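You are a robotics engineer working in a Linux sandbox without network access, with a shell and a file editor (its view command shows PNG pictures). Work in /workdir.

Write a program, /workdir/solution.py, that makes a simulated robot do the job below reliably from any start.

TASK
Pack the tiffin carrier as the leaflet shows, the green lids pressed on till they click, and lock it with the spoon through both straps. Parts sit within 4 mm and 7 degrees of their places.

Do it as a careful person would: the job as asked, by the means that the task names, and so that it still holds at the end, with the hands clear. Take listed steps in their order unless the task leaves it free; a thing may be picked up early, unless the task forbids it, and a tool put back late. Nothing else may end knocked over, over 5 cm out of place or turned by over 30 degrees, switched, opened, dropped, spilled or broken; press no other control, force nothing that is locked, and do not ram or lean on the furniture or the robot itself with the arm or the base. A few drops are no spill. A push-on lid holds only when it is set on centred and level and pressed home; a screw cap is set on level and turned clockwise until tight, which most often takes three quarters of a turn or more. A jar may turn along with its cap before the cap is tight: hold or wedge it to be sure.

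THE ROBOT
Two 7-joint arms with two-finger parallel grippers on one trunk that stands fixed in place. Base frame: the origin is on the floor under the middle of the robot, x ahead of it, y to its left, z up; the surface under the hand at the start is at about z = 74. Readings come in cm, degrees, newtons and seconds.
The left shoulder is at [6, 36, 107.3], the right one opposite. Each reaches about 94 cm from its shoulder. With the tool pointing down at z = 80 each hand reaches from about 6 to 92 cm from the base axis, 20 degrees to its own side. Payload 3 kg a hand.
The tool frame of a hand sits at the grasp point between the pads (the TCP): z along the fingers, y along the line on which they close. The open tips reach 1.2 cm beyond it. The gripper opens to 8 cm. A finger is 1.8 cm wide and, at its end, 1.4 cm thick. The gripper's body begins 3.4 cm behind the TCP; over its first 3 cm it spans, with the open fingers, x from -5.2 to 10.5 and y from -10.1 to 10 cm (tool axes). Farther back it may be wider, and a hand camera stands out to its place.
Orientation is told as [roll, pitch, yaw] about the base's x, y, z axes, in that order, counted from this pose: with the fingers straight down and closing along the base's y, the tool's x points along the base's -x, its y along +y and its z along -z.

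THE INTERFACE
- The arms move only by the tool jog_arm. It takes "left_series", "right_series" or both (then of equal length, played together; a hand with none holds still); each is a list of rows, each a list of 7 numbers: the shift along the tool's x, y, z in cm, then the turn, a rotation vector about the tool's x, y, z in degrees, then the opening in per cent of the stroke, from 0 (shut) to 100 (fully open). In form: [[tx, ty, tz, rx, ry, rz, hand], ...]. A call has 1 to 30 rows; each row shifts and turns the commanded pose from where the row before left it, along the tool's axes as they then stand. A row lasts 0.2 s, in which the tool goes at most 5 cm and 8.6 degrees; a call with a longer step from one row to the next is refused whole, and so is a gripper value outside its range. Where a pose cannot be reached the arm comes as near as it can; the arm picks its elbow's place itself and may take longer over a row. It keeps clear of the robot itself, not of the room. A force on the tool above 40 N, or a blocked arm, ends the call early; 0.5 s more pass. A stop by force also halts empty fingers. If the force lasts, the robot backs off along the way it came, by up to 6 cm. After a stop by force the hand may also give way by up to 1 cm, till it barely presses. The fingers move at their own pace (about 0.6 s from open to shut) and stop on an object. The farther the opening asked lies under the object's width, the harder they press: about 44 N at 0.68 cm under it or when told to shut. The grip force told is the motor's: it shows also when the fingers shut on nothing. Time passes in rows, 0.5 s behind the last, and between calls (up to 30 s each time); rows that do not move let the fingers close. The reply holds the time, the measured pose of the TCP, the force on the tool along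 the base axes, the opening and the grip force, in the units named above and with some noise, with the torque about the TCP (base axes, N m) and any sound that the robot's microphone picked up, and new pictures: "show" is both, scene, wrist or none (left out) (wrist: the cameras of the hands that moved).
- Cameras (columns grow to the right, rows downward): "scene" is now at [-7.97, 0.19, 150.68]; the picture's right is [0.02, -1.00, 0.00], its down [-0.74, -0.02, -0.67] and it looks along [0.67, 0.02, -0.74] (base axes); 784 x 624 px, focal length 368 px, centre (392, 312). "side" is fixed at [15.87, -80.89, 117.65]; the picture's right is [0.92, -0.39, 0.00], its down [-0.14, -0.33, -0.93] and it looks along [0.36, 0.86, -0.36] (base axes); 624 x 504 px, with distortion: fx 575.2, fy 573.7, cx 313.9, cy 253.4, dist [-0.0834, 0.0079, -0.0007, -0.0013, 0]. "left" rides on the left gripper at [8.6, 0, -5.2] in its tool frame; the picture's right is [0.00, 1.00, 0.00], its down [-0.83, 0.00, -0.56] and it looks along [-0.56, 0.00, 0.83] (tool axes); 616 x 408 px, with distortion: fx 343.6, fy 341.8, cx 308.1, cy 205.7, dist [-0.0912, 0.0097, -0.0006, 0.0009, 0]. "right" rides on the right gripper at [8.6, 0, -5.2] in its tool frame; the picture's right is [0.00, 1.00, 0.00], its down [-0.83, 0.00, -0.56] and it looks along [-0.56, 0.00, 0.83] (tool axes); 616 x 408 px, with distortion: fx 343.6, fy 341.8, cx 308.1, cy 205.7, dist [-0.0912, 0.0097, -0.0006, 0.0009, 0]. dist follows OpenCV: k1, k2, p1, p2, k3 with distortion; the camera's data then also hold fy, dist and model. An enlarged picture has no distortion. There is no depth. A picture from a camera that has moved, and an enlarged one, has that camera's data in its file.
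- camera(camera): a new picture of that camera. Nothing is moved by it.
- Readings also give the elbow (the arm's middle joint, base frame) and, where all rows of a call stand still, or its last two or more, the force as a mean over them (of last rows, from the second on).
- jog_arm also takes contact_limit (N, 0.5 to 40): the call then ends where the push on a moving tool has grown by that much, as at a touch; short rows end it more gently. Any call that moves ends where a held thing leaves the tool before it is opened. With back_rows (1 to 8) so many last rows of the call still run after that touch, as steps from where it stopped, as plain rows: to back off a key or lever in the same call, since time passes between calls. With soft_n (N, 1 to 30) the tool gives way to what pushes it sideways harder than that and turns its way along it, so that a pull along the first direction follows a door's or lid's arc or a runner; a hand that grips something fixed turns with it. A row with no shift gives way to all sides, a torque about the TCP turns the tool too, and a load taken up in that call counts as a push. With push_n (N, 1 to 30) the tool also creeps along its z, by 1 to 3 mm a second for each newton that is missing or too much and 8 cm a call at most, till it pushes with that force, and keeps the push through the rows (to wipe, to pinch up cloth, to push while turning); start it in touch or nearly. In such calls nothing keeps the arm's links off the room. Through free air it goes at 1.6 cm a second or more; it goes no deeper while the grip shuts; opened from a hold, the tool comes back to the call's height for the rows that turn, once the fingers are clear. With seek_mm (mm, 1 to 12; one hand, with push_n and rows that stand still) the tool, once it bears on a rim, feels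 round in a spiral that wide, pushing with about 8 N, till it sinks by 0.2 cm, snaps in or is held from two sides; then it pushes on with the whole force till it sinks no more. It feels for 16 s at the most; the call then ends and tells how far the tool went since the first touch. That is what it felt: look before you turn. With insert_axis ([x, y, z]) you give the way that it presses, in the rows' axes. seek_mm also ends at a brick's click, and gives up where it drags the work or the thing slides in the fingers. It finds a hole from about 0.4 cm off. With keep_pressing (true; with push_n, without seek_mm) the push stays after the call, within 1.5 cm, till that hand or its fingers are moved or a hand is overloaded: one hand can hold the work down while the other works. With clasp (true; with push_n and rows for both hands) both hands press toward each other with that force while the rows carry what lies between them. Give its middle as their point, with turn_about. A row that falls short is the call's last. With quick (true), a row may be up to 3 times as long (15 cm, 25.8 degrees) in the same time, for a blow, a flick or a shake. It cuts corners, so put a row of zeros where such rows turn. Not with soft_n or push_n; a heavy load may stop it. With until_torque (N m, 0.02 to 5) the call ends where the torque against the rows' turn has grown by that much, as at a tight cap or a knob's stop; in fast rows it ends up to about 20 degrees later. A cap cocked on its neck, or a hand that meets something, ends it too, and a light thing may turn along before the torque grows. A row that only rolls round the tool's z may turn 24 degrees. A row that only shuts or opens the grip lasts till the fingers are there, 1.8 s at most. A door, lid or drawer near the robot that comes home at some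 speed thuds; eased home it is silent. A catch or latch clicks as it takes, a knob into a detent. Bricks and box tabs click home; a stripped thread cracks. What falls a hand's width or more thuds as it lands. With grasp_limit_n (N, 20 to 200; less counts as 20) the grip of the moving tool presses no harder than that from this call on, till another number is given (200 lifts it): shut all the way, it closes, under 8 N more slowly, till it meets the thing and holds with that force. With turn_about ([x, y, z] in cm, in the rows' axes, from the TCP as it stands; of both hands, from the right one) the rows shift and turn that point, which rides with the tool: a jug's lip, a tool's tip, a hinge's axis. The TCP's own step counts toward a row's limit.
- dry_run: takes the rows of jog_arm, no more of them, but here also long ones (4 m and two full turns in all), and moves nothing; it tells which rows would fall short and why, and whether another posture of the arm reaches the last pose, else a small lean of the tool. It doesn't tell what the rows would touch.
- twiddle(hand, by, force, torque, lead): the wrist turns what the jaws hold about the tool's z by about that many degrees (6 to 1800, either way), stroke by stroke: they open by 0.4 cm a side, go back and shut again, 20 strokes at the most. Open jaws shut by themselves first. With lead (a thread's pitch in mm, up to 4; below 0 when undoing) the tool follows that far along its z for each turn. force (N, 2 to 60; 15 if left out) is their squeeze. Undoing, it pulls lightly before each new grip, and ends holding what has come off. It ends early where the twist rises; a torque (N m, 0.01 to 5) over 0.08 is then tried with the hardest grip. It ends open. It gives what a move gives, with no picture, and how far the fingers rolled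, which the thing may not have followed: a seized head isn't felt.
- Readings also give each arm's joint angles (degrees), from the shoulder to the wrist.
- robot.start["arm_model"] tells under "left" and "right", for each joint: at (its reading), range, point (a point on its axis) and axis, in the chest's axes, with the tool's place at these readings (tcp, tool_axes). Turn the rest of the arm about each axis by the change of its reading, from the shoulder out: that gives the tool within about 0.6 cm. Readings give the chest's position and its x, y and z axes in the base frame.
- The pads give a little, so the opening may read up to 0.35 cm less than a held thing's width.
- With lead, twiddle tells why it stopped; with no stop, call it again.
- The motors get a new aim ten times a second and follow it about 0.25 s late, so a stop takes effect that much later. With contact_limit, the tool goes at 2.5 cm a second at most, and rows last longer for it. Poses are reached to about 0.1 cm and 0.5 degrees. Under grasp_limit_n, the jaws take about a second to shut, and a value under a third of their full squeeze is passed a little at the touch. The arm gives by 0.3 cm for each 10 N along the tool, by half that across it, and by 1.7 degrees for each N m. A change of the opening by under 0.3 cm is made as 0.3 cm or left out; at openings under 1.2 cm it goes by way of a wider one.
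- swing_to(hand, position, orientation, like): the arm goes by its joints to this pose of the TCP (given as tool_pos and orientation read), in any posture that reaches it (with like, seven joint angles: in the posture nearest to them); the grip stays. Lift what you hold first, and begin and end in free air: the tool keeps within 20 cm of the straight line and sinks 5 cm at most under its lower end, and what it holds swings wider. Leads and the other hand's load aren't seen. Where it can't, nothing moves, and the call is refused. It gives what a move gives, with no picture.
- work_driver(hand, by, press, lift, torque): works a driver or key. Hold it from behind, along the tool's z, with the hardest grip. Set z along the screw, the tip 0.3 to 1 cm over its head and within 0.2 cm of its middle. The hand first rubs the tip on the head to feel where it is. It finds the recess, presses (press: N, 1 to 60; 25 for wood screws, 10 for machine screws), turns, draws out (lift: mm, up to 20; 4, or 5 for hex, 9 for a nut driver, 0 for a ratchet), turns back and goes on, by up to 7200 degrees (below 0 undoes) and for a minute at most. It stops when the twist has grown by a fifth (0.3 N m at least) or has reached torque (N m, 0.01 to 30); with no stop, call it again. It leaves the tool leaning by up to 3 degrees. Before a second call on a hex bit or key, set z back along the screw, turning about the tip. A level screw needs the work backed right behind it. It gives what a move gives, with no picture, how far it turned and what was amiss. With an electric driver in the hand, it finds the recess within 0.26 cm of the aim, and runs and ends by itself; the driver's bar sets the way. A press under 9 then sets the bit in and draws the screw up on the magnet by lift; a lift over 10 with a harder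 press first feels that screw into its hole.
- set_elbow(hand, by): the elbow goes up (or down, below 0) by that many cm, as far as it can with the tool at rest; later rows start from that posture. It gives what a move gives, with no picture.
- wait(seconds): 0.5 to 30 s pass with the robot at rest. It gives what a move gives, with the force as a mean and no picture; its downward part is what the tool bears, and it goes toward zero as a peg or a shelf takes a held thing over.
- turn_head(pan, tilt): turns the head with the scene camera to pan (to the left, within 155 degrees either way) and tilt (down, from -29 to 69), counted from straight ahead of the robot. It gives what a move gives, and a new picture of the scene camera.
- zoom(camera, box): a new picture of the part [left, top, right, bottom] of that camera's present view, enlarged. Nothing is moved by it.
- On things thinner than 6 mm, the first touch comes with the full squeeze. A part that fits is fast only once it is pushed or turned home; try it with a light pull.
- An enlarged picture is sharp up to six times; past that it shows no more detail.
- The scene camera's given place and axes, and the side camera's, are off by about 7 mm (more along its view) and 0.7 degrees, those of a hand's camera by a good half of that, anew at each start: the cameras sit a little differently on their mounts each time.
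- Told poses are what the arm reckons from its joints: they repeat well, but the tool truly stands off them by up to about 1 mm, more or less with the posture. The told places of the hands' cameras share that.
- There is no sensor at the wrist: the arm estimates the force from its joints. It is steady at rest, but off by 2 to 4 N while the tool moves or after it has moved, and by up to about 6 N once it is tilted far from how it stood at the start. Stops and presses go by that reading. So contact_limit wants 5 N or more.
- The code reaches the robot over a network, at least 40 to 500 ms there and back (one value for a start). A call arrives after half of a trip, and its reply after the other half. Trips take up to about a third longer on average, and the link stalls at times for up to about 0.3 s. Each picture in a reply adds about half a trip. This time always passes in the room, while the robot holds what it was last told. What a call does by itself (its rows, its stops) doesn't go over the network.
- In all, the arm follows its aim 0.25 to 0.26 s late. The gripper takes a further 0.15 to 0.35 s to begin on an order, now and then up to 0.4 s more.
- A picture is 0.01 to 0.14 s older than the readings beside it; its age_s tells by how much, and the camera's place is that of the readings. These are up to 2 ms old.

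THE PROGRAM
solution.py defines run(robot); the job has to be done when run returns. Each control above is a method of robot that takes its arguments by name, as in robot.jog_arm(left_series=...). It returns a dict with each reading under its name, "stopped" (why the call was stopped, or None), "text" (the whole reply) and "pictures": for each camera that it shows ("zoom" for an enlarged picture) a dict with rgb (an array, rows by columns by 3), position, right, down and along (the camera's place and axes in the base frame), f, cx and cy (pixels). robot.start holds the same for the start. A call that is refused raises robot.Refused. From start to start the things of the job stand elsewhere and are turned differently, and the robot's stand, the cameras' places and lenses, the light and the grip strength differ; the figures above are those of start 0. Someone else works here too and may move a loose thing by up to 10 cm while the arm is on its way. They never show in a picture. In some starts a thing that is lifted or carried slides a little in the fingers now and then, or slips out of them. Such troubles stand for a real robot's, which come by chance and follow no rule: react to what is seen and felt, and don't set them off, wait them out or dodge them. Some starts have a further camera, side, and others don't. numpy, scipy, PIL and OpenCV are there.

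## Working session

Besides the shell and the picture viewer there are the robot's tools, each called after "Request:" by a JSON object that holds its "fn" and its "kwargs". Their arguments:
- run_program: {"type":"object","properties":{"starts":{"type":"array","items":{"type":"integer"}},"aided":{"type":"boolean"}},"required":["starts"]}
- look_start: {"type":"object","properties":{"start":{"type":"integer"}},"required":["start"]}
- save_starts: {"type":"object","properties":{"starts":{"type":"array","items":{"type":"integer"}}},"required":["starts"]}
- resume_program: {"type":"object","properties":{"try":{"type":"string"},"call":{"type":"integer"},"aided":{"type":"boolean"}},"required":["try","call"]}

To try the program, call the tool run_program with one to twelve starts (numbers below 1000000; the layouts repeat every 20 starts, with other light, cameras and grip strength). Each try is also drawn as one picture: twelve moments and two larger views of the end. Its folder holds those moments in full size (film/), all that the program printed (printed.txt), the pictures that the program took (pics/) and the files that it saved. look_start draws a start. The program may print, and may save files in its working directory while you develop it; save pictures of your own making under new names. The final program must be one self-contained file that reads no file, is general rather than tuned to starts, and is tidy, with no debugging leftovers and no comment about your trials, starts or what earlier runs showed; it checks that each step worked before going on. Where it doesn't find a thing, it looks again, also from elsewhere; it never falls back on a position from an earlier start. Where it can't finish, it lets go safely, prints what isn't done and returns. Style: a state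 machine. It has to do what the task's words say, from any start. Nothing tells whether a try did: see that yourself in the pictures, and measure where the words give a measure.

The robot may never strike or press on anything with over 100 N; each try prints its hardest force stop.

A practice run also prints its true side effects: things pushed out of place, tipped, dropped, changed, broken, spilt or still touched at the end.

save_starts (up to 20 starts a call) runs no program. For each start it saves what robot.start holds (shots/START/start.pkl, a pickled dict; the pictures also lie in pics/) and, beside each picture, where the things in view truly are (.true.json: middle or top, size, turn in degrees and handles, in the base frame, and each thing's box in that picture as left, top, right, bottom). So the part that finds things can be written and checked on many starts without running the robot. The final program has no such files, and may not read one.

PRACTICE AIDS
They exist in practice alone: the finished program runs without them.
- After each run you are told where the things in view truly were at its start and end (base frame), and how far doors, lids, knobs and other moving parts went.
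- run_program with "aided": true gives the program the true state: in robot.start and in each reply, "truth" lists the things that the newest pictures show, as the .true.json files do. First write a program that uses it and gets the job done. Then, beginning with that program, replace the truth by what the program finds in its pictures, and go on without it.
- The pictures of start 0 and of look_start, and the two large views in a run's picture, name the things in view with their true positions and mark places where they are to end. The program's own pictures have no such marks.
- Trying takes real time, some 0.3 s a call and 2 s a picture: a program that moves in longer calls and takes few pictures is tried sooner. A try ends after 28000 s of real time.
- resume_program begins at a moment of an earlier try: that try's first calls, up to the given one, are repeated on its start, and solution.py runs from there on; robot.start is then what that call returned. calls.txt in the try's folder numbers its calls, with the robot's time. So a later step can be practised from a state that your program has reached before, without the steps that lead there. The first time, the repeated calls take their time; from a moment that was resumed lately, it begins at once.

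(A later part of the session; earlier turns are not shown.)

```bash
cd /workdir && cat src/p5_plan.py && cat dev/wrap.py
```

```text
# ---------------------------------------------------------------- planning

def hold(on, at=(0, 0, 0), lean=0.0):
    """The hand's pose in a part's frame, with the tool's point `at` on the part's point `on`."""
    pose = hand_pose((0, 0, 0), 0.0, lean)
    pose[:3, 3] = np.array(on) - pose[:3, :3] @ at
    return pose


class Handling(NamedTuple):
    """How a kind of part is taken and put in.

    wide, tight and loose are the openings for taking it, holding it and letting it go; width is
    what the jaws read with it. drop is the height over its place at which it is let go.
    A guided part runs along the straps on its way down. A soft one is pinched lightly. cants are
    the sideways tilts with which the part may go in, so that the hand's camera gets past a strap.
    """
    holds: list
    wide: float
    tight: float
    width: float
    loose: float
    drop: float
    guided: bool = False
    soft: bool = False
    cants: tuple = (0.0,)


TIN = Handling([hold((0, y, 4.9)) for y in (-5.33, 5.33)], 2.4, 0.0, 0.34, 1.6, -0.1, True)
HANDLING = {
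    "rice tin": TIN,
    "empty tin": TIN,
    "inner plate": Handling([hold((0, 0, 0.9), (-0.3, 0, 0.7), -1.5)], 3.4, 0.0, 1.67, 2.4, 0.0),
    "chutney pot": Handling([hold((0, 0, 2.6), (0.65, 0, -0.2), 13.5)], 5.4, 3.6, 3.9, 4.4, 0.45,
                            cants=(-5.3, 5.3)),
    "green lid": Handling([hold((0, 0, 1.1), (0.55, 0, 0.63), 15)], 6.0, 4.3, 4.56, 5.0, 0.7),
    "idli": Handling([hold((0, 0, 1.1), (0.4, 0, 0.75), 17)], 6.0, 4.43, 4.25, 4.85, 0.8,
                     soft=True),
    "tiffin lid": Handling([hold((0, 0, 2.3), lean=lean) for lean in (0, 15)],
                           4.0, 0.0, 2.28, 3.4, -0.1, True),
    "handle": Handling([hold((0, 0, BAR + 0.3))], 3.4, 0.0, 1.46, 3.0, -0.05, True),
    "spoon": Handling([hold((0, 0, 0.73), (0, 0, 0.4), lean) for lean in (-18, -9, 0)],
                      4.2, 0.0, 2.82, 4.2, 0.0),
}
PAD = (0, 0, 0.5)
PRESS = hold((0, 0, 1.1), (-0.8, 0, 1.2), 14)


class Step(NamedTuple):
    """A part, the part that it goes on, its height in the carrier and its way from the middle."""
    name: str
    base: str
    height: float
    seat: float = 0.0


STEPS = [
    Step("rice tin", "frame", 0.4),
    Step("inner plate", "rice tin", 3.2),
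    Step("empty tin", "frame", 5.0),
    *[Step("chutney pot", "empty tin", 5.6, SEAT)] * 2,
    *[Step("green lid", "chutney pot", 7.8)] * 2,
    Step("empty tin", "frame", 9.6),
    *[Step("idli", "empty tin", 10.2, SEAT)] * 2,
    Step("tiffin lid", "frame", 14.2),
    Step("handle", "frame", SHOULDER),
    Step("spoon", "frame", 16.78, -9.7),
]
SPOON_WAY = 16.0
# The slopes of the views that tell how high the spoon's tip is, and how far to the side.
FROM_ASIDE, FROM_ABOVE = (20, 32), (72, 58)


class Plan(NamedTuple):
    """An arm takes a thing, turned by twist, with a hold, to a place in the carrier's frame.

    release is the pose in which it lets go. Unless it is direct, it only sets the thing aside."""
    cost: float
    arm: Arm
    thing: Thing
    twist: np.ndarray
    hold: np.ndarray
    place: np.ndarray
    release: np.ndarray
    direct: bool = True


cost_of = operator.attrgetter("cost")


def twists(name):
    """The turns that leave a part as it was."""
    return [turn(z=angle) for angle in np.arange(0.0, 360.0, SHAPES[name].period or 15.0)]


def entry(name, place):
    """Where a part is held before it goes to its place."""
    return place @ shift(x=-SPOON_WAY) if name == "spoon" else raised(place, STRAP_TOP + 0.7)


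def is_packed(parts, name, pose):
    """Whether a part of that form is already at that pose in the carrier's frame."""
    return any(np.linalg.norm(part.pose[:3, 3] - pose[:3, 3]) < 2.0
               for part in parts if HANDLING.get(part.name) is HANDLING[name])


def free_seats(parts, step):
    """For each free seat of the step, the poses in which the part may sit there."""
    bases = [part.pose for part in parts if part.name == step.base]
    for base, side in itertools.product(bases, (0, 180) if step.seat else (0,)):
        spot = raised(base @ turn(z=side) @ shift(x=step.seat), step.height)
        if base[2, 3] > bases[-1][2, 3] - 1.0 and not is_packed(parts, step.name, spot):
            yaw = yaw_of(spot) if SHAPES[step.name].period else 0.0
            yield [upright(spot[:3, 3], yaw) @ twist for twist in twists(step.name)]


def easiest(arm, ways, opening, obstacles, misses=(), least_room=-0.15):
    """The cost and the number of the easiest of the ways; each is a list of hand poses."""
    costs = []
    for way in ways:
        room = min(min(clearance(hand, opening, obstacles),
                       apply(hand, PALM.room)[:, 2].min() - TRAY_FLOOR) for hand in way)
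        tried = sum(alike(miss, way[0], 1.5, 26.0) for miss in misses)
        costs.append(8.0 * np.exp(-room / 0.4) + 2.0 * tried if room > least_room else np.inf)
    best = np.inf, 0
    for index in np.argsort(costs):
        if costs[index] >= best[0] - 0.05:
            break
        end = ways[index][-1]
        hands = *ways[index], raised(end, max(end[2, 3], CRAMPED)), raised(end, CRUISE)
        strain = max(arm.strain(hand, obstacles) for hand in hands)
        best = min(best, (costs[index] + strain, index))
    return best


def easiest_take(arm, world, name, grasp):
    """The cost, the thing and the twist with which the arm best takes a part with that hold.

    A part that lies badly in the carrier has to come out first."""
    misplaced = [thing for thing in world.named(name) if world.in_carrier(thing)]
    opening = HANDLING[name].loose if misplaced else HANDLING[name].wide
    turns, takes = twists(name), []
    for thing in misplaced or world.named(name):
        ways = [[thing.pose @ twist @ grasp] for twist in turns]
        cost, index = easiest(arm, ways, opening, world.obstacles(thing), world.misses,
                              -0.5 if misplaced else -0.15)
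        cost += 0.03 * max(0.0, -arm.sign * (thing.pose[1, 3] - world.carrier.pose[1, 3]))
        takes.append((cost, thing, turns[index]))
    return min(takes, key=lambda option: option[0])


def best_plan(arms, world, step):
    """The easiest way to do the step in one go, or None.

    Of two seats, the harder one comes first, while there is still a choice of parts."""
    handling, carrier = HANDLING[step.name], world.carrier
    seats = list(free_seats(carrier.shape.parts, step))
    obstacles = world.obstacles(*filter(world.in_carrier, world.named(step.name)))
    plans = [[] for _ in seats]
    for arm, grasp in itertools.product(arms, handling.holds):
        take, thing, twist = easiest_take(arm, world, step.name, grasp)
        for options, places in zip(plans, seats) if take < np.inf else ():
            ends = [(place, shift(z=handling.drop) @ place @ turn(x=cant))
                    for place in places for cant in handling.cants]
            ways = [[carrier.pose @ pose @ grasp for pose in (release, entry(step.name, release))]
                    for _, release in ends]
            put, index = easiest(arm, ways, handling.loose, obstacles, world.misses)
            if put < np.inf:
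                options.append(Plan(take + put, arm, thing, twist, grasp, *ends[index]))
    best = sorted((min(options, key=cost_of) for options in plans if options), key=cost_of)
    return next(iter(best if step.name == "spoon" else best[::-1]), None)


def rescue_plan(arms, world, step):
    """The easiest way just to lift a part that lies out of reach or hemmed in, or None."""
    holds = list(HANDLING[step.name].holds)
    for _, y, z in {tuple(apply(grasp, PAD).round(1)) for grasp in holds}:
        holds += [hold((0, y, z), PAD, lean) for lean in (-22, -11, 0, 30)]
    place = next(free_seats(world.carrier.shape.parts, step))[0]
    plans = []
    for arm, grasp in itertools.product(arms, holds):
        take, thing, twist = easiest_take(arm, world, step.name, grasp)
        plans.append(Plan(take, arm, thing, twist, grasp, place, place, False))
    return min((plan for plan in plans if plan.cost < np.inf), key=cost_of, default=None)


def press_pose(arms, world, lid):
    """The arm and the hand's pose that press a lid best, or None."""
    ways = [[upright(lid.pose[:3, 3], yaw_of(world.carrier.pose)) @ twist @ PRESS]
            for twist in twists(lid.name)]
    options = [(*easiest(arm, ways, 0.0, world.obstacles()), arm) for arm in arms]
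    cost, index, arm = min(options, key=lambda option: option[0] + 0.3 * (option[2] is not arms[0]))
    return (arm, ways[index][0]) if cost < np.inf else None


def resting_place(arms, holder, world, name, in_hand):
    """A free pose on or between the trays where a part can be put down for both arms, or None."""
    trays = np.vstack([tray.room for tray in world.named(*TRAYS)] or [np.zeros((1, 3))])
    handling, obstacles = HANDLING[name], world.obstacles()
    taken = cKDTree(obstacles[:, :2])
    spots = grid(*np.c_[trays.min(axis=0) + 5, trays.max(axis=0) - 5][:2], 2.0)
    for spot in sorted(spots, key=lambda spot: np.linalg.norm(spot - WORK_MIDDLE)):
        for yaw in range(0, 360, 45):
            pose = upright(spot + (0, 0, world.floor(shift(*spot))), yaw)
            if taken.query(apply(pose, SHAPES[name].room[::5])[:, :2])[0].min() < 3.0:
                continue
            needs = [(holder, [[pose @ inverse(in_hand)]])]
            needs += [(arm, [[pose @ twist @ grasp] for twist in twists(name)])
                      for arm in arms for grasp in handling.holds]
            if all(easiest(arm, ways, handling.wide, obstacles)[0] < 2.0 for arm, ways in needs):
                return pose
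    return None


def lookout(helper, holder, world, spoon, way, slopes):
    """Where the helper sees the spoon's tip, clear of the holder's way; or None.

    It looks down by one of the slopes, if it can by the first."""
    obstacles = np.vstack([world.obstacles(), spoon.room, *map(holder.body, way)])
    hiders = [Thing("palm", way[0], PALM), *fingers(way[0], holder.width)]
    tip = apply(spoon.pose, SPOON_TIP)
    options = []
    for distance, slope, aside in itertools.product((27, 35), slopes, range(0, 360, 15)):
        aslant = np.prod(np.cos(np.radians([aside, slope]))) ** 2
        hand = look_pose(tip, distance, yaw_of(spoon.pose) + aside, slope)
        room = clearance(hand, helper.width, obstacles, 6.0) if aslant < 0.6 else 0.0
        strain = helper.strain(hand, obstacles) if room > 3.5 else np.inf
        if strain < np.inf:
            share = Camera(hand @ LENS, helper.mount, hiders).share(spoon, world.others())
            sight = 2 * share - 2.3 * aslant - distance / 20 - abs(slope - slopes[0]) / 30
            effort = strain - 0.3 * room + gap(hand, shift(*helper.points[0])) / 50
            options.append((effort - sight, hand))
    return min(options, key=lambda option: option[0], default=(0, None))[1]


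# ======== dev wrapper ========
import pickle, time, traceback, os, sys
cv2.setNumThreads(1)
_N={'tin tray':'tin tray','lunch tray':'lunch tray','tiffin leaflet':'leaflet','tiffin carrier frame':'carrier','rice tin':'rice tin','small inner plate':'inner plate','empty tiffin tin':'empty tin','tiffin lid':'tiffin lid','tiffin handle':'handle','long locking spoon':'spoon','chutney pot':'chutney pot','small white idli':'idli','green pot lid':'green lid'}
_log=open('log.txt','w',buffering=1); _J={}; _calls=[0,0]; _dump=open('fits.pkl','wb')
def L(*a): print(*a,file=_log)
def r2(x,n=2): return str(np.round(np.asarray(x,float),n).tolist()).replace(' ','')
def _truth(thing):
    best=None
    for t in _J['job'].link.state.get('truth') or []:
        if _N.get(t['name'])==thing.name:
            c=apply(thing.pose,(7.55,0,0) if thing.name=='spoon' else (0,0,0))
            d=np.r_[c[:2]-t['centre'][:2],thing.pose[2,3]-t['foot_top_z'][0]]
            if best is None or np.linalg.norm(d)<np.linalg.norm(best[0]): best=d,t
    if best is None: return ''
    p=thing.shape.period
    return 'err%s'%r2(best[0])+(' yaw%.1f'%(wrap(2*(yaw_of(thing.pose)-best[1]['yaw']))/2) if p else '')+(' TILT%s'%best[1]['tilt'] if best[1]['tilt'] else '')
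def _pack(t): return (t.name,t.pose.copy(),[_pack(p) for p in t.shape.parts] if isinstance(t.shape,Stack) else None)
_call=Link.call
def call(self,control,**a):
    try: r=_call(self,control,**a)
    except Exception as e: L('     REFUSED',control,str(e)[:200]); raise
    _calls[0]+=1
    for p in r.get('pictures',{}).values(): _calls[1]+=1; p['file']='p%d%s'%(_calls[1],a.get('camera','s')[0].upper() if control=='zoom' else a.get('camera','s')[0])
    extra=[l[-90:] for l in r['text'].split('\n') if l.startswith('heard') or 'out of reach' in l]
    if r.get('stopped') or extra:
        s='left' if 'left_series' in a else 'right'
        L('     #%d'%_calls[0],control,(r.get('stopped') or '')[:90],extra,'F',r.get(s+'_wrist_force'),r.get(s+'_tool_pos'))
    j=_J.get('job')
    if j and j.plan and j.todo and j.arm.load and r.get('truth'):
        h=j.arm.pose; c=apply(j.held.pose,j.held.shape.middle)
        ts=[t for t in r['truth'] if _N.get(t['name'])==j.step.name]
        if ts:
            t=min(ts,key=lambda t:np.linalg.norm(np.array(t['centre'])-c)); now=np.r_[apply(inverse(h),t['centre']),t['tilt'],wrap(2*(t['yaw']-yaw_of(h@DOWN)))/2]
            ref=_J.get('inhand')
            if ref is not None and (np.abs(now-ref)>(.2,.2,.2,6.5 if j.step.name=='chutney pot' else 2.5,5)).any(): L('     #%d SLIDE'%_calls[0],j.step.name,_J['state'],r2(now-ref,1),'w',j.arm.width,'z %.0f'%h[2,3]); ref=None
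            if ref is None: _J['inhand']=now
    else: _J['inhand']=None
    return r
Link.call=call
_vi=View.__init__
def vi(self,picture,mount,hiders=()):
    _vi(self,picture,mount,hiders); self.file=picture.get('file')
View.__init__=vi
def _rec(tag,views,thing,others,start,score):
    pickle.dump(dict(tag=tag,state=_J.get('state'),views=[(v.file,v.mount.copy(),[_pack(h) for h in v.hiders]) for v in views],thing=_pack(thing),others=[_pack(o) for o in others],start=start,score=score,truth=_J['job'].link.state.get('truth')),_dump); _dump.flush()
_refine=refine; _last={}
def refine(view,thing,others,*a,**k):
    m=_refine(view,thing,others,*a,**k); _last.setdefault('m',[]).append(m); return m
_locate=World.locate
def locate(self,view,thing,hiders=()):
    old=thing.pose.copy(); _last['m']=[]; ok=_locate(self,view,thing,hiders); m=next((m for m in _last['m'] if m.thing.pose is thing.pose),None) or max(_last['m'],key=lambda m:m.likeness)
    d=inverse(old)@m.thing.pose
    L('   loc',view.file,thing.name,'L%.2f q%.2f n%d'%(m.likeness,m.quality,m.count),'d',r2(d[:3,3]),round(yaw_of(d),1),_truth(m.thing),'' if ok else 'NOT FOUND')
    _rec('loc',[view],m.thing,m.others,old,m.likeness); return ok
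World.locate=locate
_find=World.find
def find(self,views,name,count=1):
    n=len(self.things); _last['det']=[]; _last['m']=[]; ok=_find(self,views,name,count)
    L('   find',views[0].file,name,*[r2(t.pose[:2,3],1)+' '+_truth(t) for t in self.things[n:]],r2(sorted([s for s,_ in _last['det']] or [m.likeness for m in _last['m']])[::-1][:4])); _last['m']=[]; return ok
World.find=find
_ffa=World.find_fallen
def find_fallen(self,views,name):
    _last['quiet']=[]; ok=_ffa(self,views,name); q=_last.pop('quiet'); t=self.things[-1]
    if len(views)>1: L('   fallen',[v.file for v in views],name,r2(sorted(q)[::-1][:3]),ok and r2(t.pose[:3,3],1)+' tilt %.0f '%tilt_of(t.pose)+_truth(t))
    _last['m']=[]; return ok
World.find_fallen=find_fallen
_lo=lookout
def lookout(helper,holder,world,spoon,way,slopes):
    h=_lo(helper,holder,world,spoon,way,slopes)
    L('   lookout',h is not None and r2(apply(inverse(spoon.pose),(h@LENS)[:3,3])-SPOON_TIP,0)); return h
_detect=detect
def detect(*a):
    _last['det']=_detect(*a); return _last['det']
_ff=fit_free
def fit_free(views,thing,others,starts,*a):
    s,p=_ff(views,thing,others,starts,*a)
    if 'quiet' in _last: _last['quiet'].append(s); return s,p
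    d=inverse(starts[0])@p
    L('   free',[v.file for v in views],thing.name,'L%.2f'%s,'d',r2(d[:3,3]),r2(turn_of(d),1),_truth(thing.at(p)),*(['tip',r2(apply(inverse(others[0].pose)@p,SPOON_TIP)-(0,0,17.38))] if thing.name=='spoon' else []))
    _rec('free',views,thing.at(p.copy()),others,starts[0].copy(),s); return s,p
_feel=Arm.feel
def feel(self,goal,*a):
    m=_feel(self,goal,*a); L('   feel %.2f'%m,'miss %.2f'%self.miss(goal),'F',self.reading('wrist_force')); return m
Arm.feel=feel
_grip=Arm.grip
def grip(self,o):
    _grip(self,o); L('   grip',o,self.width,self.reading('gripper_force'),'F',self.reading('wrist_force'))
Arm.grip=grip
_travel=Arm.travel
def travel(self,goal):
    _travel(self,goal)
    if self.miss(goal)>.4 or abs(self.reading('joint angles')[2])>55: L('   travel miss %.2f'%self.miss(goal),r2(goal[:3,3],0),r2(self.reading('joint angles'),0))
Arm.travel=travel
_swing=Arm.swing
def swing(self,goal):
    t=self.link.state['time']; ok=_swing(self,goal); a=self.solve(goal)
    if not ok or np.abs(a-self.reading('joint angles')).max()>12: L('   swing',ok,r2(goal[:3,3],0),a is not None and r2(a,0),r2(self.reading('joint angles'),0),'dt %.0f'%(self.link.state['time']-t))
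    return ok
Arm.swing=swing
_bp=best_plan; _rp=rescue_plan
def rescue_plan(*a): print('rescue',end='; '); return best_plan(*a,f=_rp)
def best_plan(*a,f=_bp):
    p=f(*a)
    if p: L('   plan',p.arm.side,'cost %.1f'%p.cost,'' if p.direct else 'RESCUE','lean %.0f'%turn_of(p.hold@DOWN)[1],r2(p.thing.pose[:3,3],1),'yaw',round(yaw_of(p.thing.pose@p.twist)),'place',r2(p.place[:3,3]),round(yaw_of(p.place)))
    return p
best_plan.__doc__=None
def _state(name):
    f=getattr(Job,name)
    def g(self):
        _J['job']=self; _J['state']=name
        L('#%d t=%.0f cpu=%.0f'%(_calls[0],self.link.state['time'],time.process_time()),name.upper(),self.todo[0].name if self.todo else '')
        if name in('search','slide','set_aside','give_up') and self.visits[getattr(self,name)]<3: print(name,self.todo[0].name if self.todo else '','#%d'%_calls[0],end='; ')
        if name=='choose' and not self.visits[self.approach] and (SKIP and len(STEPS)-len(self.todo)>=SKIP): return None
        return f(self)
    setattr(Job,name,g)
SKIP=0
for _n in 'survey calibrate search choose approach grasp lift set_aside carry align lower aim_spoon thread slide unjam release inspect press recover back_off finish give_up'.split():
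    if hasattr(Job,_n): _state(_n)
_run=run
def run(robot):
    try: _run(robot)
    except Exception: print(traceback.format_exc()[-900:]); L(traceback.format_exc())
    j=_J['job']; print('t=%.0f cpu=%.0f calls=%d'%(j.link.state['time'],time.process_time(),_calls[0])); _log.close(); _dump.close()
```

```bash
cd /workdir && cat src/p2_vision.py
```

```text
# ---------------------------------------------------------------- seeing

# Bounds of log(red / green), log(blue / green) and brightness in a white-balanced picture,
# and the margin over which the match fades out.
COLOURS = {
    "steel": ((-0.16, 0.16), (-0.2, 0.2), (0.3, 9.0), 0.1),
    "white": ((-0.08, 0.2), (-0.32, 0.08), (0.45, 9.0), 0.1),
    "cream": ((-0.01, 0.2), (-0.32, -0.055), (0.2, 9.0), 0.035),
    "black": ((-0.25, 0.25), (-0.3, 0.3), (-1.0, 0.36), 0.1),
    "paper": ((-0.16, 0.22), (-0.32, 0.16), (0.2, 9.0), 0.1),
    "red": ((0.2, 9.0), (-0.17, 0.25), (-1.0, 0.6), 0.1),
    "yellow": ((0.0, 0.32), (-9.0, -0.4), (0.25, 9.0), 0.1),
    "lime": ((-0.5, -0.03), (-9.0, -0.35), (0.12, 9.0), 0.1),
    "green": ((-9.0, -0.3), (-1.2, -0.12), (0.12, 9.0), 0.1),
}
DIRECTIONS = 12


class Camera:
    """A pinhole camera: its told pose, the correction of its mount and what is in its way."""

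    def __init__(self, told, mount, hiders=(), focal=340.0, size=(616, 408)):
        self.told, self.mount, self.hiders = told, mount, hiders
        self.focal, self.centre = focal, np.array(size) / 2

    @property
    def pose(self):
        return self.told @ self.mount

    def project(self, points):
        """Pixels and depths of points."""
        local = apply(inverse(self.pose), points)
        depth = np.maximum(local[..., 2], 0.5)
        return local[..., :2] * (self.focal / depth[..., None]) + self.centre, depth

    def sees(self, points, things):
        """Which of the points none of the things hides."""
        seen = np.ones(len(points), bool)
        for thing in (*things, *self.hiders):
            seen[seen] = ~thing.hides(points[seen], self.pose[:3, 3])
        return seen

    def edges(self, thing, others, spacing=3.0):
        """The thing's edges that nothing hides: points, pixels, normals and pixels per cm."""
        eye = self.pose[:3, 3]
        distance = np.linalg.norm(thing.middle - eye)
        points, directions = thing.shape.edges(apply(inverse(thing.pose), eye),
                                               spacing * distance / self.focal)
        points, directions = apply(thing.pose, points), directions @ thing.pose[:3, :3].T
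        seen = np.linalg.norm(np.cross(directions, unit(points - eye)), axis=1) > 0.12
        seen[seen] = self.sees(points[seen], (thing, *others))
        points, directions = points[seen], directions[seen]
        pixels, depth = self.project(points)
        normals = unit(self.project(points + 0.01 * directions)[0] - pixels)[:, ::-1] * (1, -1)
        slant = -(normals * (pixels - self.centre)).sum(axis=1) / self.focal
        rates = np.c_[normals, slant] @ self.pose[:3, :3].T * (self.focal / depth)[:, None]
        return points, pixels, normals, rates

    def share(self, thing, others):
        """How much of the thing's edges it would see, of those that face it."""
        pixels = self.edges(thing, others, 9.0)[1]
        whole = Camera(self.told, self.mount, (), self.focal).edges(thing, (), 9.0)[1]
        return (np.abs(pixels - self.centre) < self.centre).all(axis=1).sum() / (len(whole) + 1)


class View(Camera):
    """A picture without distortion, with its edges and colours."""

    def __init__(self, picture, mount, hiders=()):
        told = shift(*picture["position"])
        axes = np.array([picture["right"], picture["down"], picture["along"]], float).T
        told[:3, :3] = Rotation.from_matrix(axes).as_matrix()
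        super().__init__(told, mount, hiders, picture["f"])
        self.centre = np.array([picture["cx"], picture["cy"]]) - 0.5
        image = picture["rgb"]
        valid = np.ones(image.shape[:2], np.uint8)
        if "dist" in picture:
            image, valid = self.undistort(picture, valid)
        self.valid = cv2.erode(valid, np.ones((5, 5)), borderValue=0) > 0
        self.rgb = self.balance(cv2.GaussianBlur(np.float32(image), (0, 0), 0.7))
        lab = cv2.cvtColor(np.clip(0.75 * self.rgb, 0, 1), cv2.COLOR_RGB2Lab)
        lab[..., 1:] *= 0.7
        dx, dy = (cv2.Scharr(lab, -1, *order) / 32 for order in ((1, 0), (0, 1)))
        self.tensor = np.dstack([(a * b).sum(axis=2) for a, b in ((dx, dx), (dx, dy), (dy, dy))])
        self.cache = {}

    def undistort(self, picture, valid):
        height, width = valid.shape
        size = int(width * 1.1), int(height * 1.1)
        (cx, cy), f = self.centre, self.focal
        old = np.array([[f, 0, cx], [0, picture["fy"], cy], [0, 0, 1]])
        self.centre = np.array(size) / 2
        new = np.array([[f, 0, self.centre[0]], [0, f, self.centre[1]], [0, 0, 1]])
        maps = cv2.initUndistortRectifyMap(old, np.array(picture["dist"], float), None, new, size,
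                                           cv2.CV_32FC1)
        return (cv2.remap(picture["rgb"], *maps, cv2.INTER_CUBIC, borderMode=cv2.BORDER_REPLICATE),
                cv2.remap(valid, *maps, cv2.INTER_NEAREST))

    def balance(self, image):
        """Scales the colours so that the palest things that are not burnt out come out white."""
        pixels = image[::3, ::3][self.valid[::3, ::3]]
        pixels = pixels[pixels.max(axis=1) < 245]
        pale = pixels.min(axis=1)
        return image / pixels[pale >= np.percentile(pale, 97)].mean(axis=0)

    def make_grey(self, points):
        """Balances the colours anew, so that most of these points come out grey."""
        tint = np.median(unit(self.rgb[self.index(self.project(points)[0])]), axis=0)
        self.rgb = self.rgb * (tint.mean() / tint)
        self.cache = {}

    def index(self, pixels):
        """Rows and columns of pixels; those outside land on the picture's blank border."""
        height, width = self.valid.shape
        return (np.clip(pixels[..., 1] + 0.5, 0, height - 1).astype(int),
                np.clip(pixels[..., 0] + 0.5, 0, width - 1).astype(int))

    def colour(self, name):
        """How well each pixel has that colour, from 0 to 1."""
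        if name not in self.cache:
            red, green, blue = cv2.split(cv2.blur(np.maximum(self.rgb, 0.0), (3, 3)) + 0.03)
            values = np.log(red / green), np.log(blue / green), green
            match = np.float32(self.valid)
            *bounds, margin = COLOURS[name]
            for value, (low, high) in zip(values, bounds):
                match *= np.clip(np.minimum(value - low, high - value) / margin + 1, 0, 1)
            self.cache[name] = match
        return self.cache[name]

    @staticmethod
    def strength(tensor, normal):
        """How clear an edge across the normal is, from 0 to 1, and its contrast."""
        nx, ny = normal
        xx, xy, yy = np.moveaxis(tensor, -1, 0)
        energy = np.maximum(xx * nx * nx + 2 * xy * nx * ny + yy * ny * ny, 0.0)
        contrast = np.sqrt(energy)
        aligned = energy / (xx + yy + 0.05)
        return aligned * aligned * aligned * energy / (energy + 4.0), contrast

    def edge_maps(self, slack):
        """For each direction, the clearest edge within slack pixels."""
        if 0 not in self.cache:
            normals = np.float32(circle(1.0, 0.0, count=2 * DIRECTIONS)[:DIRECTIONS, :2])
            self.cache[0] = [np.uint8(255 * self.strength(self.tensor, n)[0]) for n in normals]
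        if slack not in self.cache:
            reach = cv2.getStructuringElement(cv2.MORPH_ELLIPSE, (2 * slack + 1,) * 2)
            self.cache[slack] = np.array([cv2.dilate(m, reach) * self.valid for m in self.cache[0]])
        return self.cache[slack]

    def peaks(self, pixels, normals, reach):
        """The picture's edges along each normal: their offsets and their clarity."""
        offsets = np.arange(-reach - 1, reach + 1.5, 1.0)
        spots = np.float32(pixels[:, None] + offsets[:, None] * normals[:, None])
        tensor = cv2.remap(self.tensor, spots, None, cv2.INTER_LINEAR)
        clarity, contrast = self.strength(tensor, normals.T[:, :, None])
        before, here, after = contrast[:, :-2], contrast[:, 1:-1], contrast[:, 2:]
        top = (here > before) & (here >= after) & self.valid[self.index(spots[:, 1:-1])]
        fine = 0.5 * (before - after) / np.where(top, before - 2 * here + after, 1.0)
        return offsets[1:-1] + top * fine, top * clarity[:, 1:-1]


class Match:
    """A thing's edges in a view, and the picture's edges near them."""

    def __init__(self, view, thing, others, reach):
        self.view, self.thing, self.others = view, thing, others
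        points, pixels, normals, rates = view.edges(thing, others)
        inside = view.valid[view.index(pixels)]
        self.points, self.rates = points[inside], rates[inside]
        self.count = len(self.points)
        self.offsets = self.clarity = np.zeros((0, 1))
        if self.count:
            self.offsets, self.clarity = view.peaks(pixels[inside], normals[inside], reach)

    def pull(self, moved, spread):
        """Where the nearby edges draw each point, and how surely."""
        weights = self.clarity * np.exp(-0.5 * ((self.offsets - moved[:, None]) / spread) ** 2)
        total = weights.sum(axis=1) + 1e-9
        return (weights * self.offsets).sum(axis=1) / total, np.minimum(total, 1.0)

    def slopes(self, pose):
        """Pixels across each edge per cm and per degree, along and about the pose's axes."""
        arms = np.radians(np.cross(self.points - pose[:3, 3], self.rates))
        return np.c_[self.rates @ pose[:3, :3], arms @ pose[:3, :3]]

    @property
    def quality(self):
        """The share of the edges in sight that the picture shows."""
        return self.pull(np.zeros(self.count), 1.2)[1].sum() / (self.count + 10)

    @property
    def likeness(self):
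        """How well the edges and the colours in sight show, from 0 to 1."""
        view, score = self.view, self.quality
        for colour, points in self.thing.shape.colours:
            points = apply(self.thing.pose, points)
            index = view.index(view.project(points)[0])
            seen = view.valid[index] & view.sees(points, self.others)
            if seen.any():
                score *= 0.4 + 0.6 * view.colour(colour)[index][seen].mean()
        return score


def nudge(twist):
    return shift(*twist[:3]) @ turn(*twist[3:])


def fit(sightings, freedom, others=(), mounts=(), reaches=(6, 3, 2)):
    """Moves things, and corrects camera mounts, till their edges lie on the pictures' edges.

    sightings: (view, thing) pairs. freedom: for each thing that may move, how far it is likely
    to be off along and about its own axes. mounts: (mount, freedom) pairs; a mount is changed
    in place. Returns a Match for each sighting.
    """
    loose = [thing.pose for thing in freedom] + [mount for mount, _ in mounts]
    scale = np.concatenate([*freedom.values(), *(spread for _, spread in mounts)])
    slots = {id(pose): slice(6 * i, 6 * i + 6) for i, pose in enumerate(loose)}
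    things = list(dict.fromkeys([thing for _, thing in sightings] + list(others)))
    done = np.zeros(len(scale))
    for reach in (*reaches, None):
        matches = [Match(view, thing, [t for t in things if t is not thing], reach or 3)
                   for view, thing in sightings]
        if reach is None:
            return matches
        blocks = []
        for match in matches:
            block = np.zeros((match.count, len(scale)))
            if id(match.thing.pose) in slots:
                block[:, slots[id(match.thing.pose)]] = match.slopes(match.thing.pose)
            if id(match.view.mount) in slots:
                block[:, slots[id(match.view.mount)]] = -match.slopes(match.view.pose)
            blocks.append(block * scale)
        step = np.zeros(len(scale))
        for spread in np.geomspace(max(reach / 2, 1.0), max(reach / 6, 0.8), 6):
            left, right = np.eye(len(scale)), -done.copy()
            for match, block in zip(matches, blocks):
                target, weight = match.pull(block @ step, spread)
                weighted = block.T * (weight / (1.0 + spread ** 2))
                left += weighted @ block
                right += weighted @ target
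            step = np.linalg.solve(left, right)
        done += step
        for pose in loose:
            pose[:] = pose @ nudge((step * scale)[slots[id(pose)]])


def grid(xs, ys, step):
    xs, ys = np.meshgrid(*(np.arange(low, high + step / 2, step) for low, high in (xs, ys)))
    return np.c_[xs.ravel(), ys.ravel(), np.zeros(xs.size)]


def colour_score(view, colour, points, offsets=np.zeros((1, 3))):
    """The share of the points that have the colour, with them shifted by each of the offsets."""
    pixels = view.project(points + offsets[:, None])[0]
    return view.colour(colour)[view.index(pixels)].mean(axis=1)


def blobs(view, thing, count=8):
    """Places on the thing's level where a patch of its colour and size shows, the best first."""
    colour, inside, around = thing.shape.blob
    level = thing.pose.copy()
    level[:2, 3] = 0.0
    places = grid((24, 96), (-72, 60), 0.6)
    scores = colour_score(view, colour, apply(level, inside), places)
    places, scores = places[scores > 0.4], scores[scores > 0.4]
    scores *= 1.0 - colour_score(view, colour, apply(level, around), places)
    found = []
    while len(found) < count and scores.max(initial=0.0) > 0.3:
        best = places[scores.argmax()]
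        found.append(shift(*best) @ level)
        scores[np.linalg.norm(places - best, axis=1) < 3.5] = 0.0
    return found


def sweep(view, thing, others, radius, yaws=(0.0,)):
    """The pose within radius of the thing's, turned by one of yaws, that suits the edges best."""
    step = min(radius / 6, 0.6)
    offsets = grid((-radius, radius), (-radius, radius), step)
    distance = np.linalg.norm(thing.pose[:3, 3] - view.pose[:3, 3])
    maps = view.edge_maps(int(np.clip(round(0.5 * step * view.focal / distance), 1, 6)))
    best, pose = -1.0, thing.pose
    for yaw in yaws:
        turned = thing.at(thing.pose @ turn(z=yaw))
        points, _, normals, _ = view.edges(turned, others)
        few = slice(None, None, len(points) // 160 + 1)
        bins = np.floor(np.arctan2(normals[few, 1], normals[few, 0]) / np.pi * DIRECTIONS)
        pixels = view.project(points[few] + offsets[:, None])[0]
        scores = maps[(bins.astype(int) % DIRECTIONS, *view.index(pixels))].sum(axis=1)
        scores = scores * (1.0 - 0.05 * (offsets ** 2).sum(axis=1) / radius ** 2) / (len(bins) + 3)
        if scores.max() > best:
            best, pose = scores.max(), shift(*offsets[scores.argmax()]) @ turned.pose
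    return pose


def standing(thing, slack=0.4, twist=3.0):
    """The freedom of a thing that stands on a known level."""
    return [slack, slack, 0.02, 0.02, 0.02, twist if thing.shape.period else 0.01]


def covers(view, other, thing):
    """Whether the patch that the thing would show is taken up by the other."""
    patch = apply(thing.pose, thing.shape.blob[1])
    if other.name == "leaflet":
        return other.hides(patch, view.pose[:3, 3]).mean() > 0.7
    outline = cv2.convexHull(np.float32(view.project(other.room[::5])[0]))
    return np.mean([cv2.pointPolygonTest(outline, tuple(pixel), False) > 0
                    for pixel in view.project(patch)[0]]) > 0.7


def refine(view, thing, others, radius=1.0, twist=3.0):
    """Lays a standing thing onto its picture near where it is thought to be."""
    yaws = np.linspace(-twist, twist, 5 + 2 * int(twist / 5)) if thing.shape.period else (0.0,)
    thing.pose = sweep(view, thing, others, radius, yaws)
    if radius > 2.0:
        return refine(view, thing, others)
    return fit([(view, thing)], {thing: standing(thing)}, others, reaches=(5, 3))[0]


def detect(views, thing, others):
    """Things of this one's kind that stand on its level, as (likeness, thing)."""
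    shape = thing.shape
    radius = 3.0 if thing.name in (*FIXTURES, "handle", "carrier") else 1.5
    nearby = grid((-radius, radius), (-radius, radius), 0.5)
    found = []
    for view in views:
        for pose in blobs(view, thing):
            seed = thing.at(pose)
            if any(covers(view, other, seed) for other in others if other.name != "carrier"):
                continue
            yaws = np.arange(0.0, shape.period or 1.0, 5.0) - shape.period / 2
            if thing.name in FIXTURES:
                yaws = np.arange(-24.0, 25.0, 3.0)
            for colour, points in shape.spots:
                yaws = [yaw for yaw in yaws if colour_score(
                    view, colour, apply(pose @ turn(z=yaw), points), nearby).max() > 0.55]
            if len(yaws):
                seed.pose = sweep(view, seed, others, radius, yaws)
                found.append((refine(view, seed, others, 0.8).likeness, seed))
    return found
```

```bash
cd /workdir && cat dev/ed.py dev/f.sh && cat dev/drop.py && sed -n 1,140p src/p1_shapes.py | grep -n -E "SPOON|HOLE|STRAP|BAR|SHOULDER" 
```

```text
def sub(f,a,b,n=1):
    s=open(f).read(); assert s.count(a)>=1,(f,a); open(f,'w').write(s.replace(a,b) if n==0 else s.replace(a,b,n))
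def between(f,a,b,new):
    s=open(f).read(); i=s.index(a); j=s.index(b,i) if b else len(s); open(f,'w').write(s[:i]+new+s[j:])
P0,P1,P2,P3,P4,P5,P6=['/workdir/src/'+n+'.py' for n in 'p0_base p1_shapes p2_vision p3_arm p4_world p5_plan p6_job'.split()]
W='/workdir/dev/wrap.py'
f () 
{ 
    awk -v a=$2 -v b=$3 '/^#/{n=substr($1,2)+0} n>=a&&n<=b' runs/$1/log.txt | sed 's/ cpu=[0-9]*//; s/stopped in row \([0-9]*\) ([a-z ]*): the force on the tool changed.*\[\] /TOUCH row \1 /' | cut -c1-${4:-150}
}

# ======== drop experiment ========
_rng=np.random.default_rng(int(abs(time.time()*1000))%100000)
_drops=open('drops.pkl','wb')
def _choose(self):
    _J['job']=self; _J['state']='choose'; self.visits.clear()
    if not hasattr(self,'left'): self.left=[s for s in STEPS]; _rng.shuffle(idx:=np.arange(13)); self.left=[STEPS[i] for i in idx]; self.tries=0
    self.tries+=1
    if self.tries>3: self.left.pop(0); self.tries=1
    while self.left:
        self.todo=self.left; name=self.step.name; plans=[]
        fresh=[t for t in self.world.named(name) if not getattr(t,'dropped',0)]
        keep=self.world.things
        if fresh:
            for arm,grasp in itertools.product(self.arms,HANDLING[name].holds):
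                ways=[[fresh[0].pose@tw@grasp] for tw in twists(name)]
                c,i=easiest(arm,ways,HANDLING[name].wide,self.world.obstacles(fresh[0]))
                plans.append(Plan(c+(arm.sign*(fresh[0].pose[1,3]-self.world.carrier.pose[1,3])<0),arm,fresh[0],twists(name)[i],grasp,np.eye(4),np.eye(4)))
            self.plan=min(plans,key=cost_of)
            if self.plan.cost<np.inf:
                self.other(self.arm).park(); return self.approach
        self.left.pop(0)
    _drops.close(); return None
def _carry(self):
    arm=self.arm; name=self.step.name
    arm.move(raised(arm.pose,CRUISE)); d=self.world.carrier.pose[:3,3]-self.held.pose[:3,3]; d[2]=0
    way=min(np.linalg.norm(d)-13,25)*_rng.uniform(0.1,1); way=max(way,0.5); d=unit(d)
    arm.move(shift(*d*max(way-6,0))@arm.pose); arm.load=0
    v=arm.pose[:3,:3].T@d*min(way,6)/3
    g=100*min(8,arm.width+2.5)/8
    self.link.call('jog_arm',**{arm.side+'_series':[[*map(float,v),0,0,0,float(g)]]*4+[[0,0,0,0,0,0,float(g)]]*4})
    arm.opening=8.0; self.last_seen=self.held.pose
    _after(self); return self.choose
def _after(self):
    name=self.step.name; place=raised(self.last_seen,TABLE)[:3,3]; arm=self.arms[int(place[1]<0)]; views=[]; T={}
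    for aside in (0,-90,90):
        v=self.look_down(arm,place,36,aside,75)
        if v: views.append(v); T=self.link.state.get('truth')
    ts=[t for t in T or [] if _N.get(t['name'])==name]
    t=min(ts,key=lambda t:np.linalg.norm(np.array(t['centre'][:2])-place[:2]),default=None)
    L('DROP',name,r2(place,0),t and (t['centre'],t['tilt'],t['foot_top_z']))
    pickle.dump(dict(name=name,place=place,views=[(v.file,v.mount.copy(),[_pack(h) for h in v.hiders]) for v in views],things=[_pack(o) for o in self.world.things],truth=T,mine=t),_drops); _drops.flush()
    n=len(self.world.things)
    if views and self.world.find(views[:1],name): self.world.things[n].dropped=1
    self.left.pop(0); self.tries=0
def _recover(self):
    self.arm.grip(8.0); self.last_seen=self.held.pose; self.arm.move(raised(self.arm.pose,CRUISE)); _after(self); return self.choose
Job.choose=_choose; Job.carry=_carry; Job.recover=_recover
129:STRAP = 5.85
130:SHOULDER = 16.8
131:STRAP_TOP = 18.7
132:HOLE = (17.1, 17.73)
134:BAR = 4.95
138:    thick = (STRAP - 0.15, STRAP + 0.15)
140:                       box(thick, (-1.05, 1.05), (SHOULDER,))])
```

```bash
cd /workdir && sed -n 150,326p src/p1_shapes.py
```

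```text
                                             oblong(thick, (-1.175, 1.175), SHOULDER)))])


def tin_shape(filling):
    tops = [oblong((5.35, 6.67), ys, 4.6) for ys in ((1.31, 1.66), (-1.66, -1.31))]
    ears = [np.vstack([top, top - (0, 0, 2.0)]) for top in tops]
    loops = [circle(5.5, 5.2), circle(5.3, 5.2), *both_ends(*tops)]
    if filling == "steel":
        loops += both_ends(circle(2.22, 1.1, SEAT), circle(2.46, 1.1, SEAT))
    return Shape(loops=loops, solids=[*both_ends(*ears), barrel((5.3, 0.0), (5.3, 0.55))],
                 tube=(5.5, 5.2), period=180, blob=disc(filling, 5.5, 5.2))


def idli_shape(colour):
    return Shape(outlined=[barrel((1.2, 0), (1.92, 0.4), (2.25, 1.15), (1.9, 1.8), (1.0, 2.2))],
                 blob=disc(colour, 2.25, 1.4))


def handle_shape():
    bar = barrel((0.5, -4.0), (0.76, -3.75), (0.76, 3.75), (0.5, 4.0))[:, (2, 0, 1)] + (0, 0, BAR)
    return Shape(loops=[oblong((-6.9, 6.9), (-1.6, 1.6), 0.3),
                        *both_ends(oblong((STRAP - 0.25, STRAP + 0.25), (-0.97, 0.97), 0.3))],
                 outlined=[bar], solids=[box((-6.9, 6.9), (-1.6, 1.6), (0.0, 0.3))], period=180,
                 blob=("black", circle(0.3, BAR, count=6), circle(2.0, BAR, count=16)),
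                 spots=[("black", box((-3, -1.5, 1.5, 3), (0,), (BAR,)))])


SPOON_TIP = np.array([17.3, 0.0, 0.6])


def spoon_shape():
    """Its origin is under the bowl, and its x points to the tip."""
    side = np.array([(2.15, 0.4, 0.72), (SPOON_TIP[0] - 0.8, 0.4, 0.72), (SPOON_TIP[0], 0.2, 0.72)])
    shaft = np.vstack([side, side[::-1] * (1, -1, 1)])
    bowl = barrel((1.0, 0.73), (0.7, 0.3), (0.25, 0.0)) * (2.18, 1.57, 1)
    return Shape(loops=[shaft], outlined=[bowl, np.vstack([shaft, shaft - (0, 0, 0.25)])],
                 period=360, blob=disc("steel", 1.9, 0.7),
                 spots=[("steel", box((4, 7, 10, 13, 16), (0,), (0.7,)))])


def tray_shape(length):
    def rim(inset, z):
        corner = circle(1.8 - inset, z, count=24)
        return corner + np.sign(corner) * (length / 2 - 1.8, 14.2, 0)

    return Shape(outlined=[np.vstack([rim(0.0, 1.4), rim(0.0, 1.0), rim(0.5, 0.0)])], period=180,
                 blob=("red", along(rim(1.2, 0.6), 3.0)[0], along(rim(-1.5, 0.6), 3.0)[0]),
                 room=[fence(rim(0.0, 1.4)), fence(rim(0.6, 1.4))])


def leaflet_shape():
    front = np.array([(-21, -9.65, 0), (21, -9.65, 0), (21, 4.4, 26.5), (-21, 4.4, 26.5)], float)
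    levels = [oblong((-21, 21), (14.05 * part - 9.65, 9.65), 26.5 * part)
              for part in np.linspace(0, 1, 24)]
    marks = np.linspace(-19.5, 19.5, 14)
    return Shape(loops=[front], solids=[np.vstack([front, front[:2] * (1, -1, 1)])], period=360,
                 blob=("paper", box(marks, (-8.8,), (1.6,)),
                       np.vstack([box(marks, (-12,), (0,)), box((-23, 23), (-9, -8, -7), (2,))])),
                 room=[along(level, 1.0)[0] for level in levels])


SHAPES = {
    "leaflet": leaflet_shape(),
    "tin tray": tray_shape(33.0),
    "lunch tray": tray_shape(31.0),
    "frame": frame_shape(),
    "rice tin": tin_shape("yellow"),
    "empty tin": tin_shape("steel"),
    "inner plate": Shape(loops=[circle(4.95, 0.3)],
                         solids=[barrel((4.95, 0), (4.95, 0.3)), barrel((0.83, 0.3), (0.83, 1.6))],
                         blob=disc("steel", 4.95, 0.3),
                         spots=[("steel", circle(0.3, 1.2, count=4))]),
    "tiffin lid": Shape(loops=[circle(5.55, 0.85)],
                        outlined=[barrel((1.14, 1.1), (1.14, 2.4), (1.0, 2.55))],
                        solids=[barrel((5.55, 0), (5.55, 0.85))],
                        blob=disc("steel", 5.55, 0.9),
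                        spots=[("black", circle(0.5, 1.8, count=4))]),
    "chutney pot": Shape(loops=[circle(1.95, 2.6), circle(1.79, 2.6)],
                         solids=[barrel((1.96, 0), (1.96, 2.6))],
                         blob=disc("lime", 1.9, 2.6)),
    "green lid": Shape(outlined=[barrel((2.29, 0), (2.29, 1.1))],
                       blob=disc("green", 2.3, 0.8)),
    "idli": idli_shape("white"),
    "handle": handle_shape(),
    "spoon": spoon_shape(),
}
# In a tin, only its tint against the bare steel tells an idli from the empty ring of a seat.
AMID_STEEL = {"idli": idli_shape("cream")}
BARE_STEEL = box((-2, -1, 0, 1, 2), (-4.6, -4.0, -3.4, 3.4, 4.0, 4.6), (0.6, 2.4, 3.9))
TRAYS = ("lunch tray", "tin tray")
FIXTURES = ("leaflet", *TRAYS)


class Thing:
    def __init__(self, name, pose, shape=None):
        self.name, self.pose = name, pose
        self.shape = shape or SHAPES[name]

    def at(self, pose):
        return Thing(self.name, pose, self.shape)

    @property
    def room(self):
        return apply(self.pose, self.shape.room)

    @property
    def middle(self):
        return apply(self.pose, self.shape.middle)

    def hides(self, points, eye):
        back = inverse(self.pose)
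        return self.shape.hides(apply(back, points), apply(back, eye))


class Stack(Shape):
    """The frame and what is packed in it, as one shape; the parts' poses are in its frame."""

    def __init__(self, parts):
        self.parts, self.period = parts, 180
        self.blob, self.spots, self.colours = parts[0].shape.blob, (), ()
        self.take_room([part.room for part in parts])

    def edges(self, eye, step):
        points, directions = [], []
        for part in self.parts:
            own = part.shape.edges(apply(inverse(part.pose), eye), step)
            points.append(apply(part.pose, own[0]))
            directions.append(own[1] @ part.pose[:3, :3].T)
        return np.vstack(points), np.vstack(directions)

    def hides(self, points, eye):
        return np.any([part.hides(points, eye) for part in self.parts], axis=0)


# ---------------------------------------------------------------- the hand's shape

def prism(*levels):
    """A convex solid in the tool's frame, from (distance behind the TCP, xs, ys) levels."""
    return np.vstack([box(xs, ys, (-back,)) for back, xs, ys in levels])


def slab(outline, half_width):
    return np.vstack([box((x,), (-half_width, half_width), (-back,)) for x, back in outline])


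def solid_shape(solids):
    return Shape(solids=solids, room=solids)


PALM = solid_shape([
    prism((3.4, (-2.0, 2.0), (-10.3, 10.2)), (8.5, (-3.16, 3.16), (-10.4, 10.2)),
          (12.6, (-3.16, 3.16), (-10.4, 10.2))),
    box((-5.25, -2.8), (-1.75, 1.75), (-4.4, -8.2)),
    slab([(8.0, 6.83), (8.4, 7.77), (3.2, 9.77), (2.8, 8.83)], 0.5),
    slab([(11.1, 6.8), (9.3, 8.15), (7.55, 6.2), (9.4, 4.8)], 1.35),
    np.vstack([circle(4.5, -10.9, count=16), circle(4.5, -26.0, count=16)]),
    box((-4.3, 4.3), (-10.0, 0.0), (-10.9, -15.5))])
FINGER = solid_shape([
    box((-0.9, 0.9), (0.0, 1.4), (1.2, -0.6)),
    prism((0.6, (-0.9, 0.9), (0.8, 1.4)), (2.3, (-1.05, 1.05), (1.2, 2.56)),
          (3.4, (-1.05, 1.05), (1.2, 2.58)))])


def fingers(hand, width):
    return [Thing("finger", hand @ turn(z=side) @ shift(y=width / 2), FINGER) for side in (0, 180)]


def clearance(hand, width, points, enough=3.0):
    """How far the hand stays from the points."""
    points = points[np.linalg.norm(points - apply(hand, (0, 0, -8)), axis=1) < 17 + enough]
    least = enough
    for part in (Thing("palm", hand, PALM), *fingers(hand, width)):
        local, shape = apply(inverse(part.pose), points), part.shape
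        local = local[np.linalg.norm(local - shape.middle, axis=1) < shape.radius + enough]
        for hull in shape.hulls:
            least = (local @ hull[:, :3].T + hull[:, 3]).max(axis=1).min(initial=least)
    return least
```

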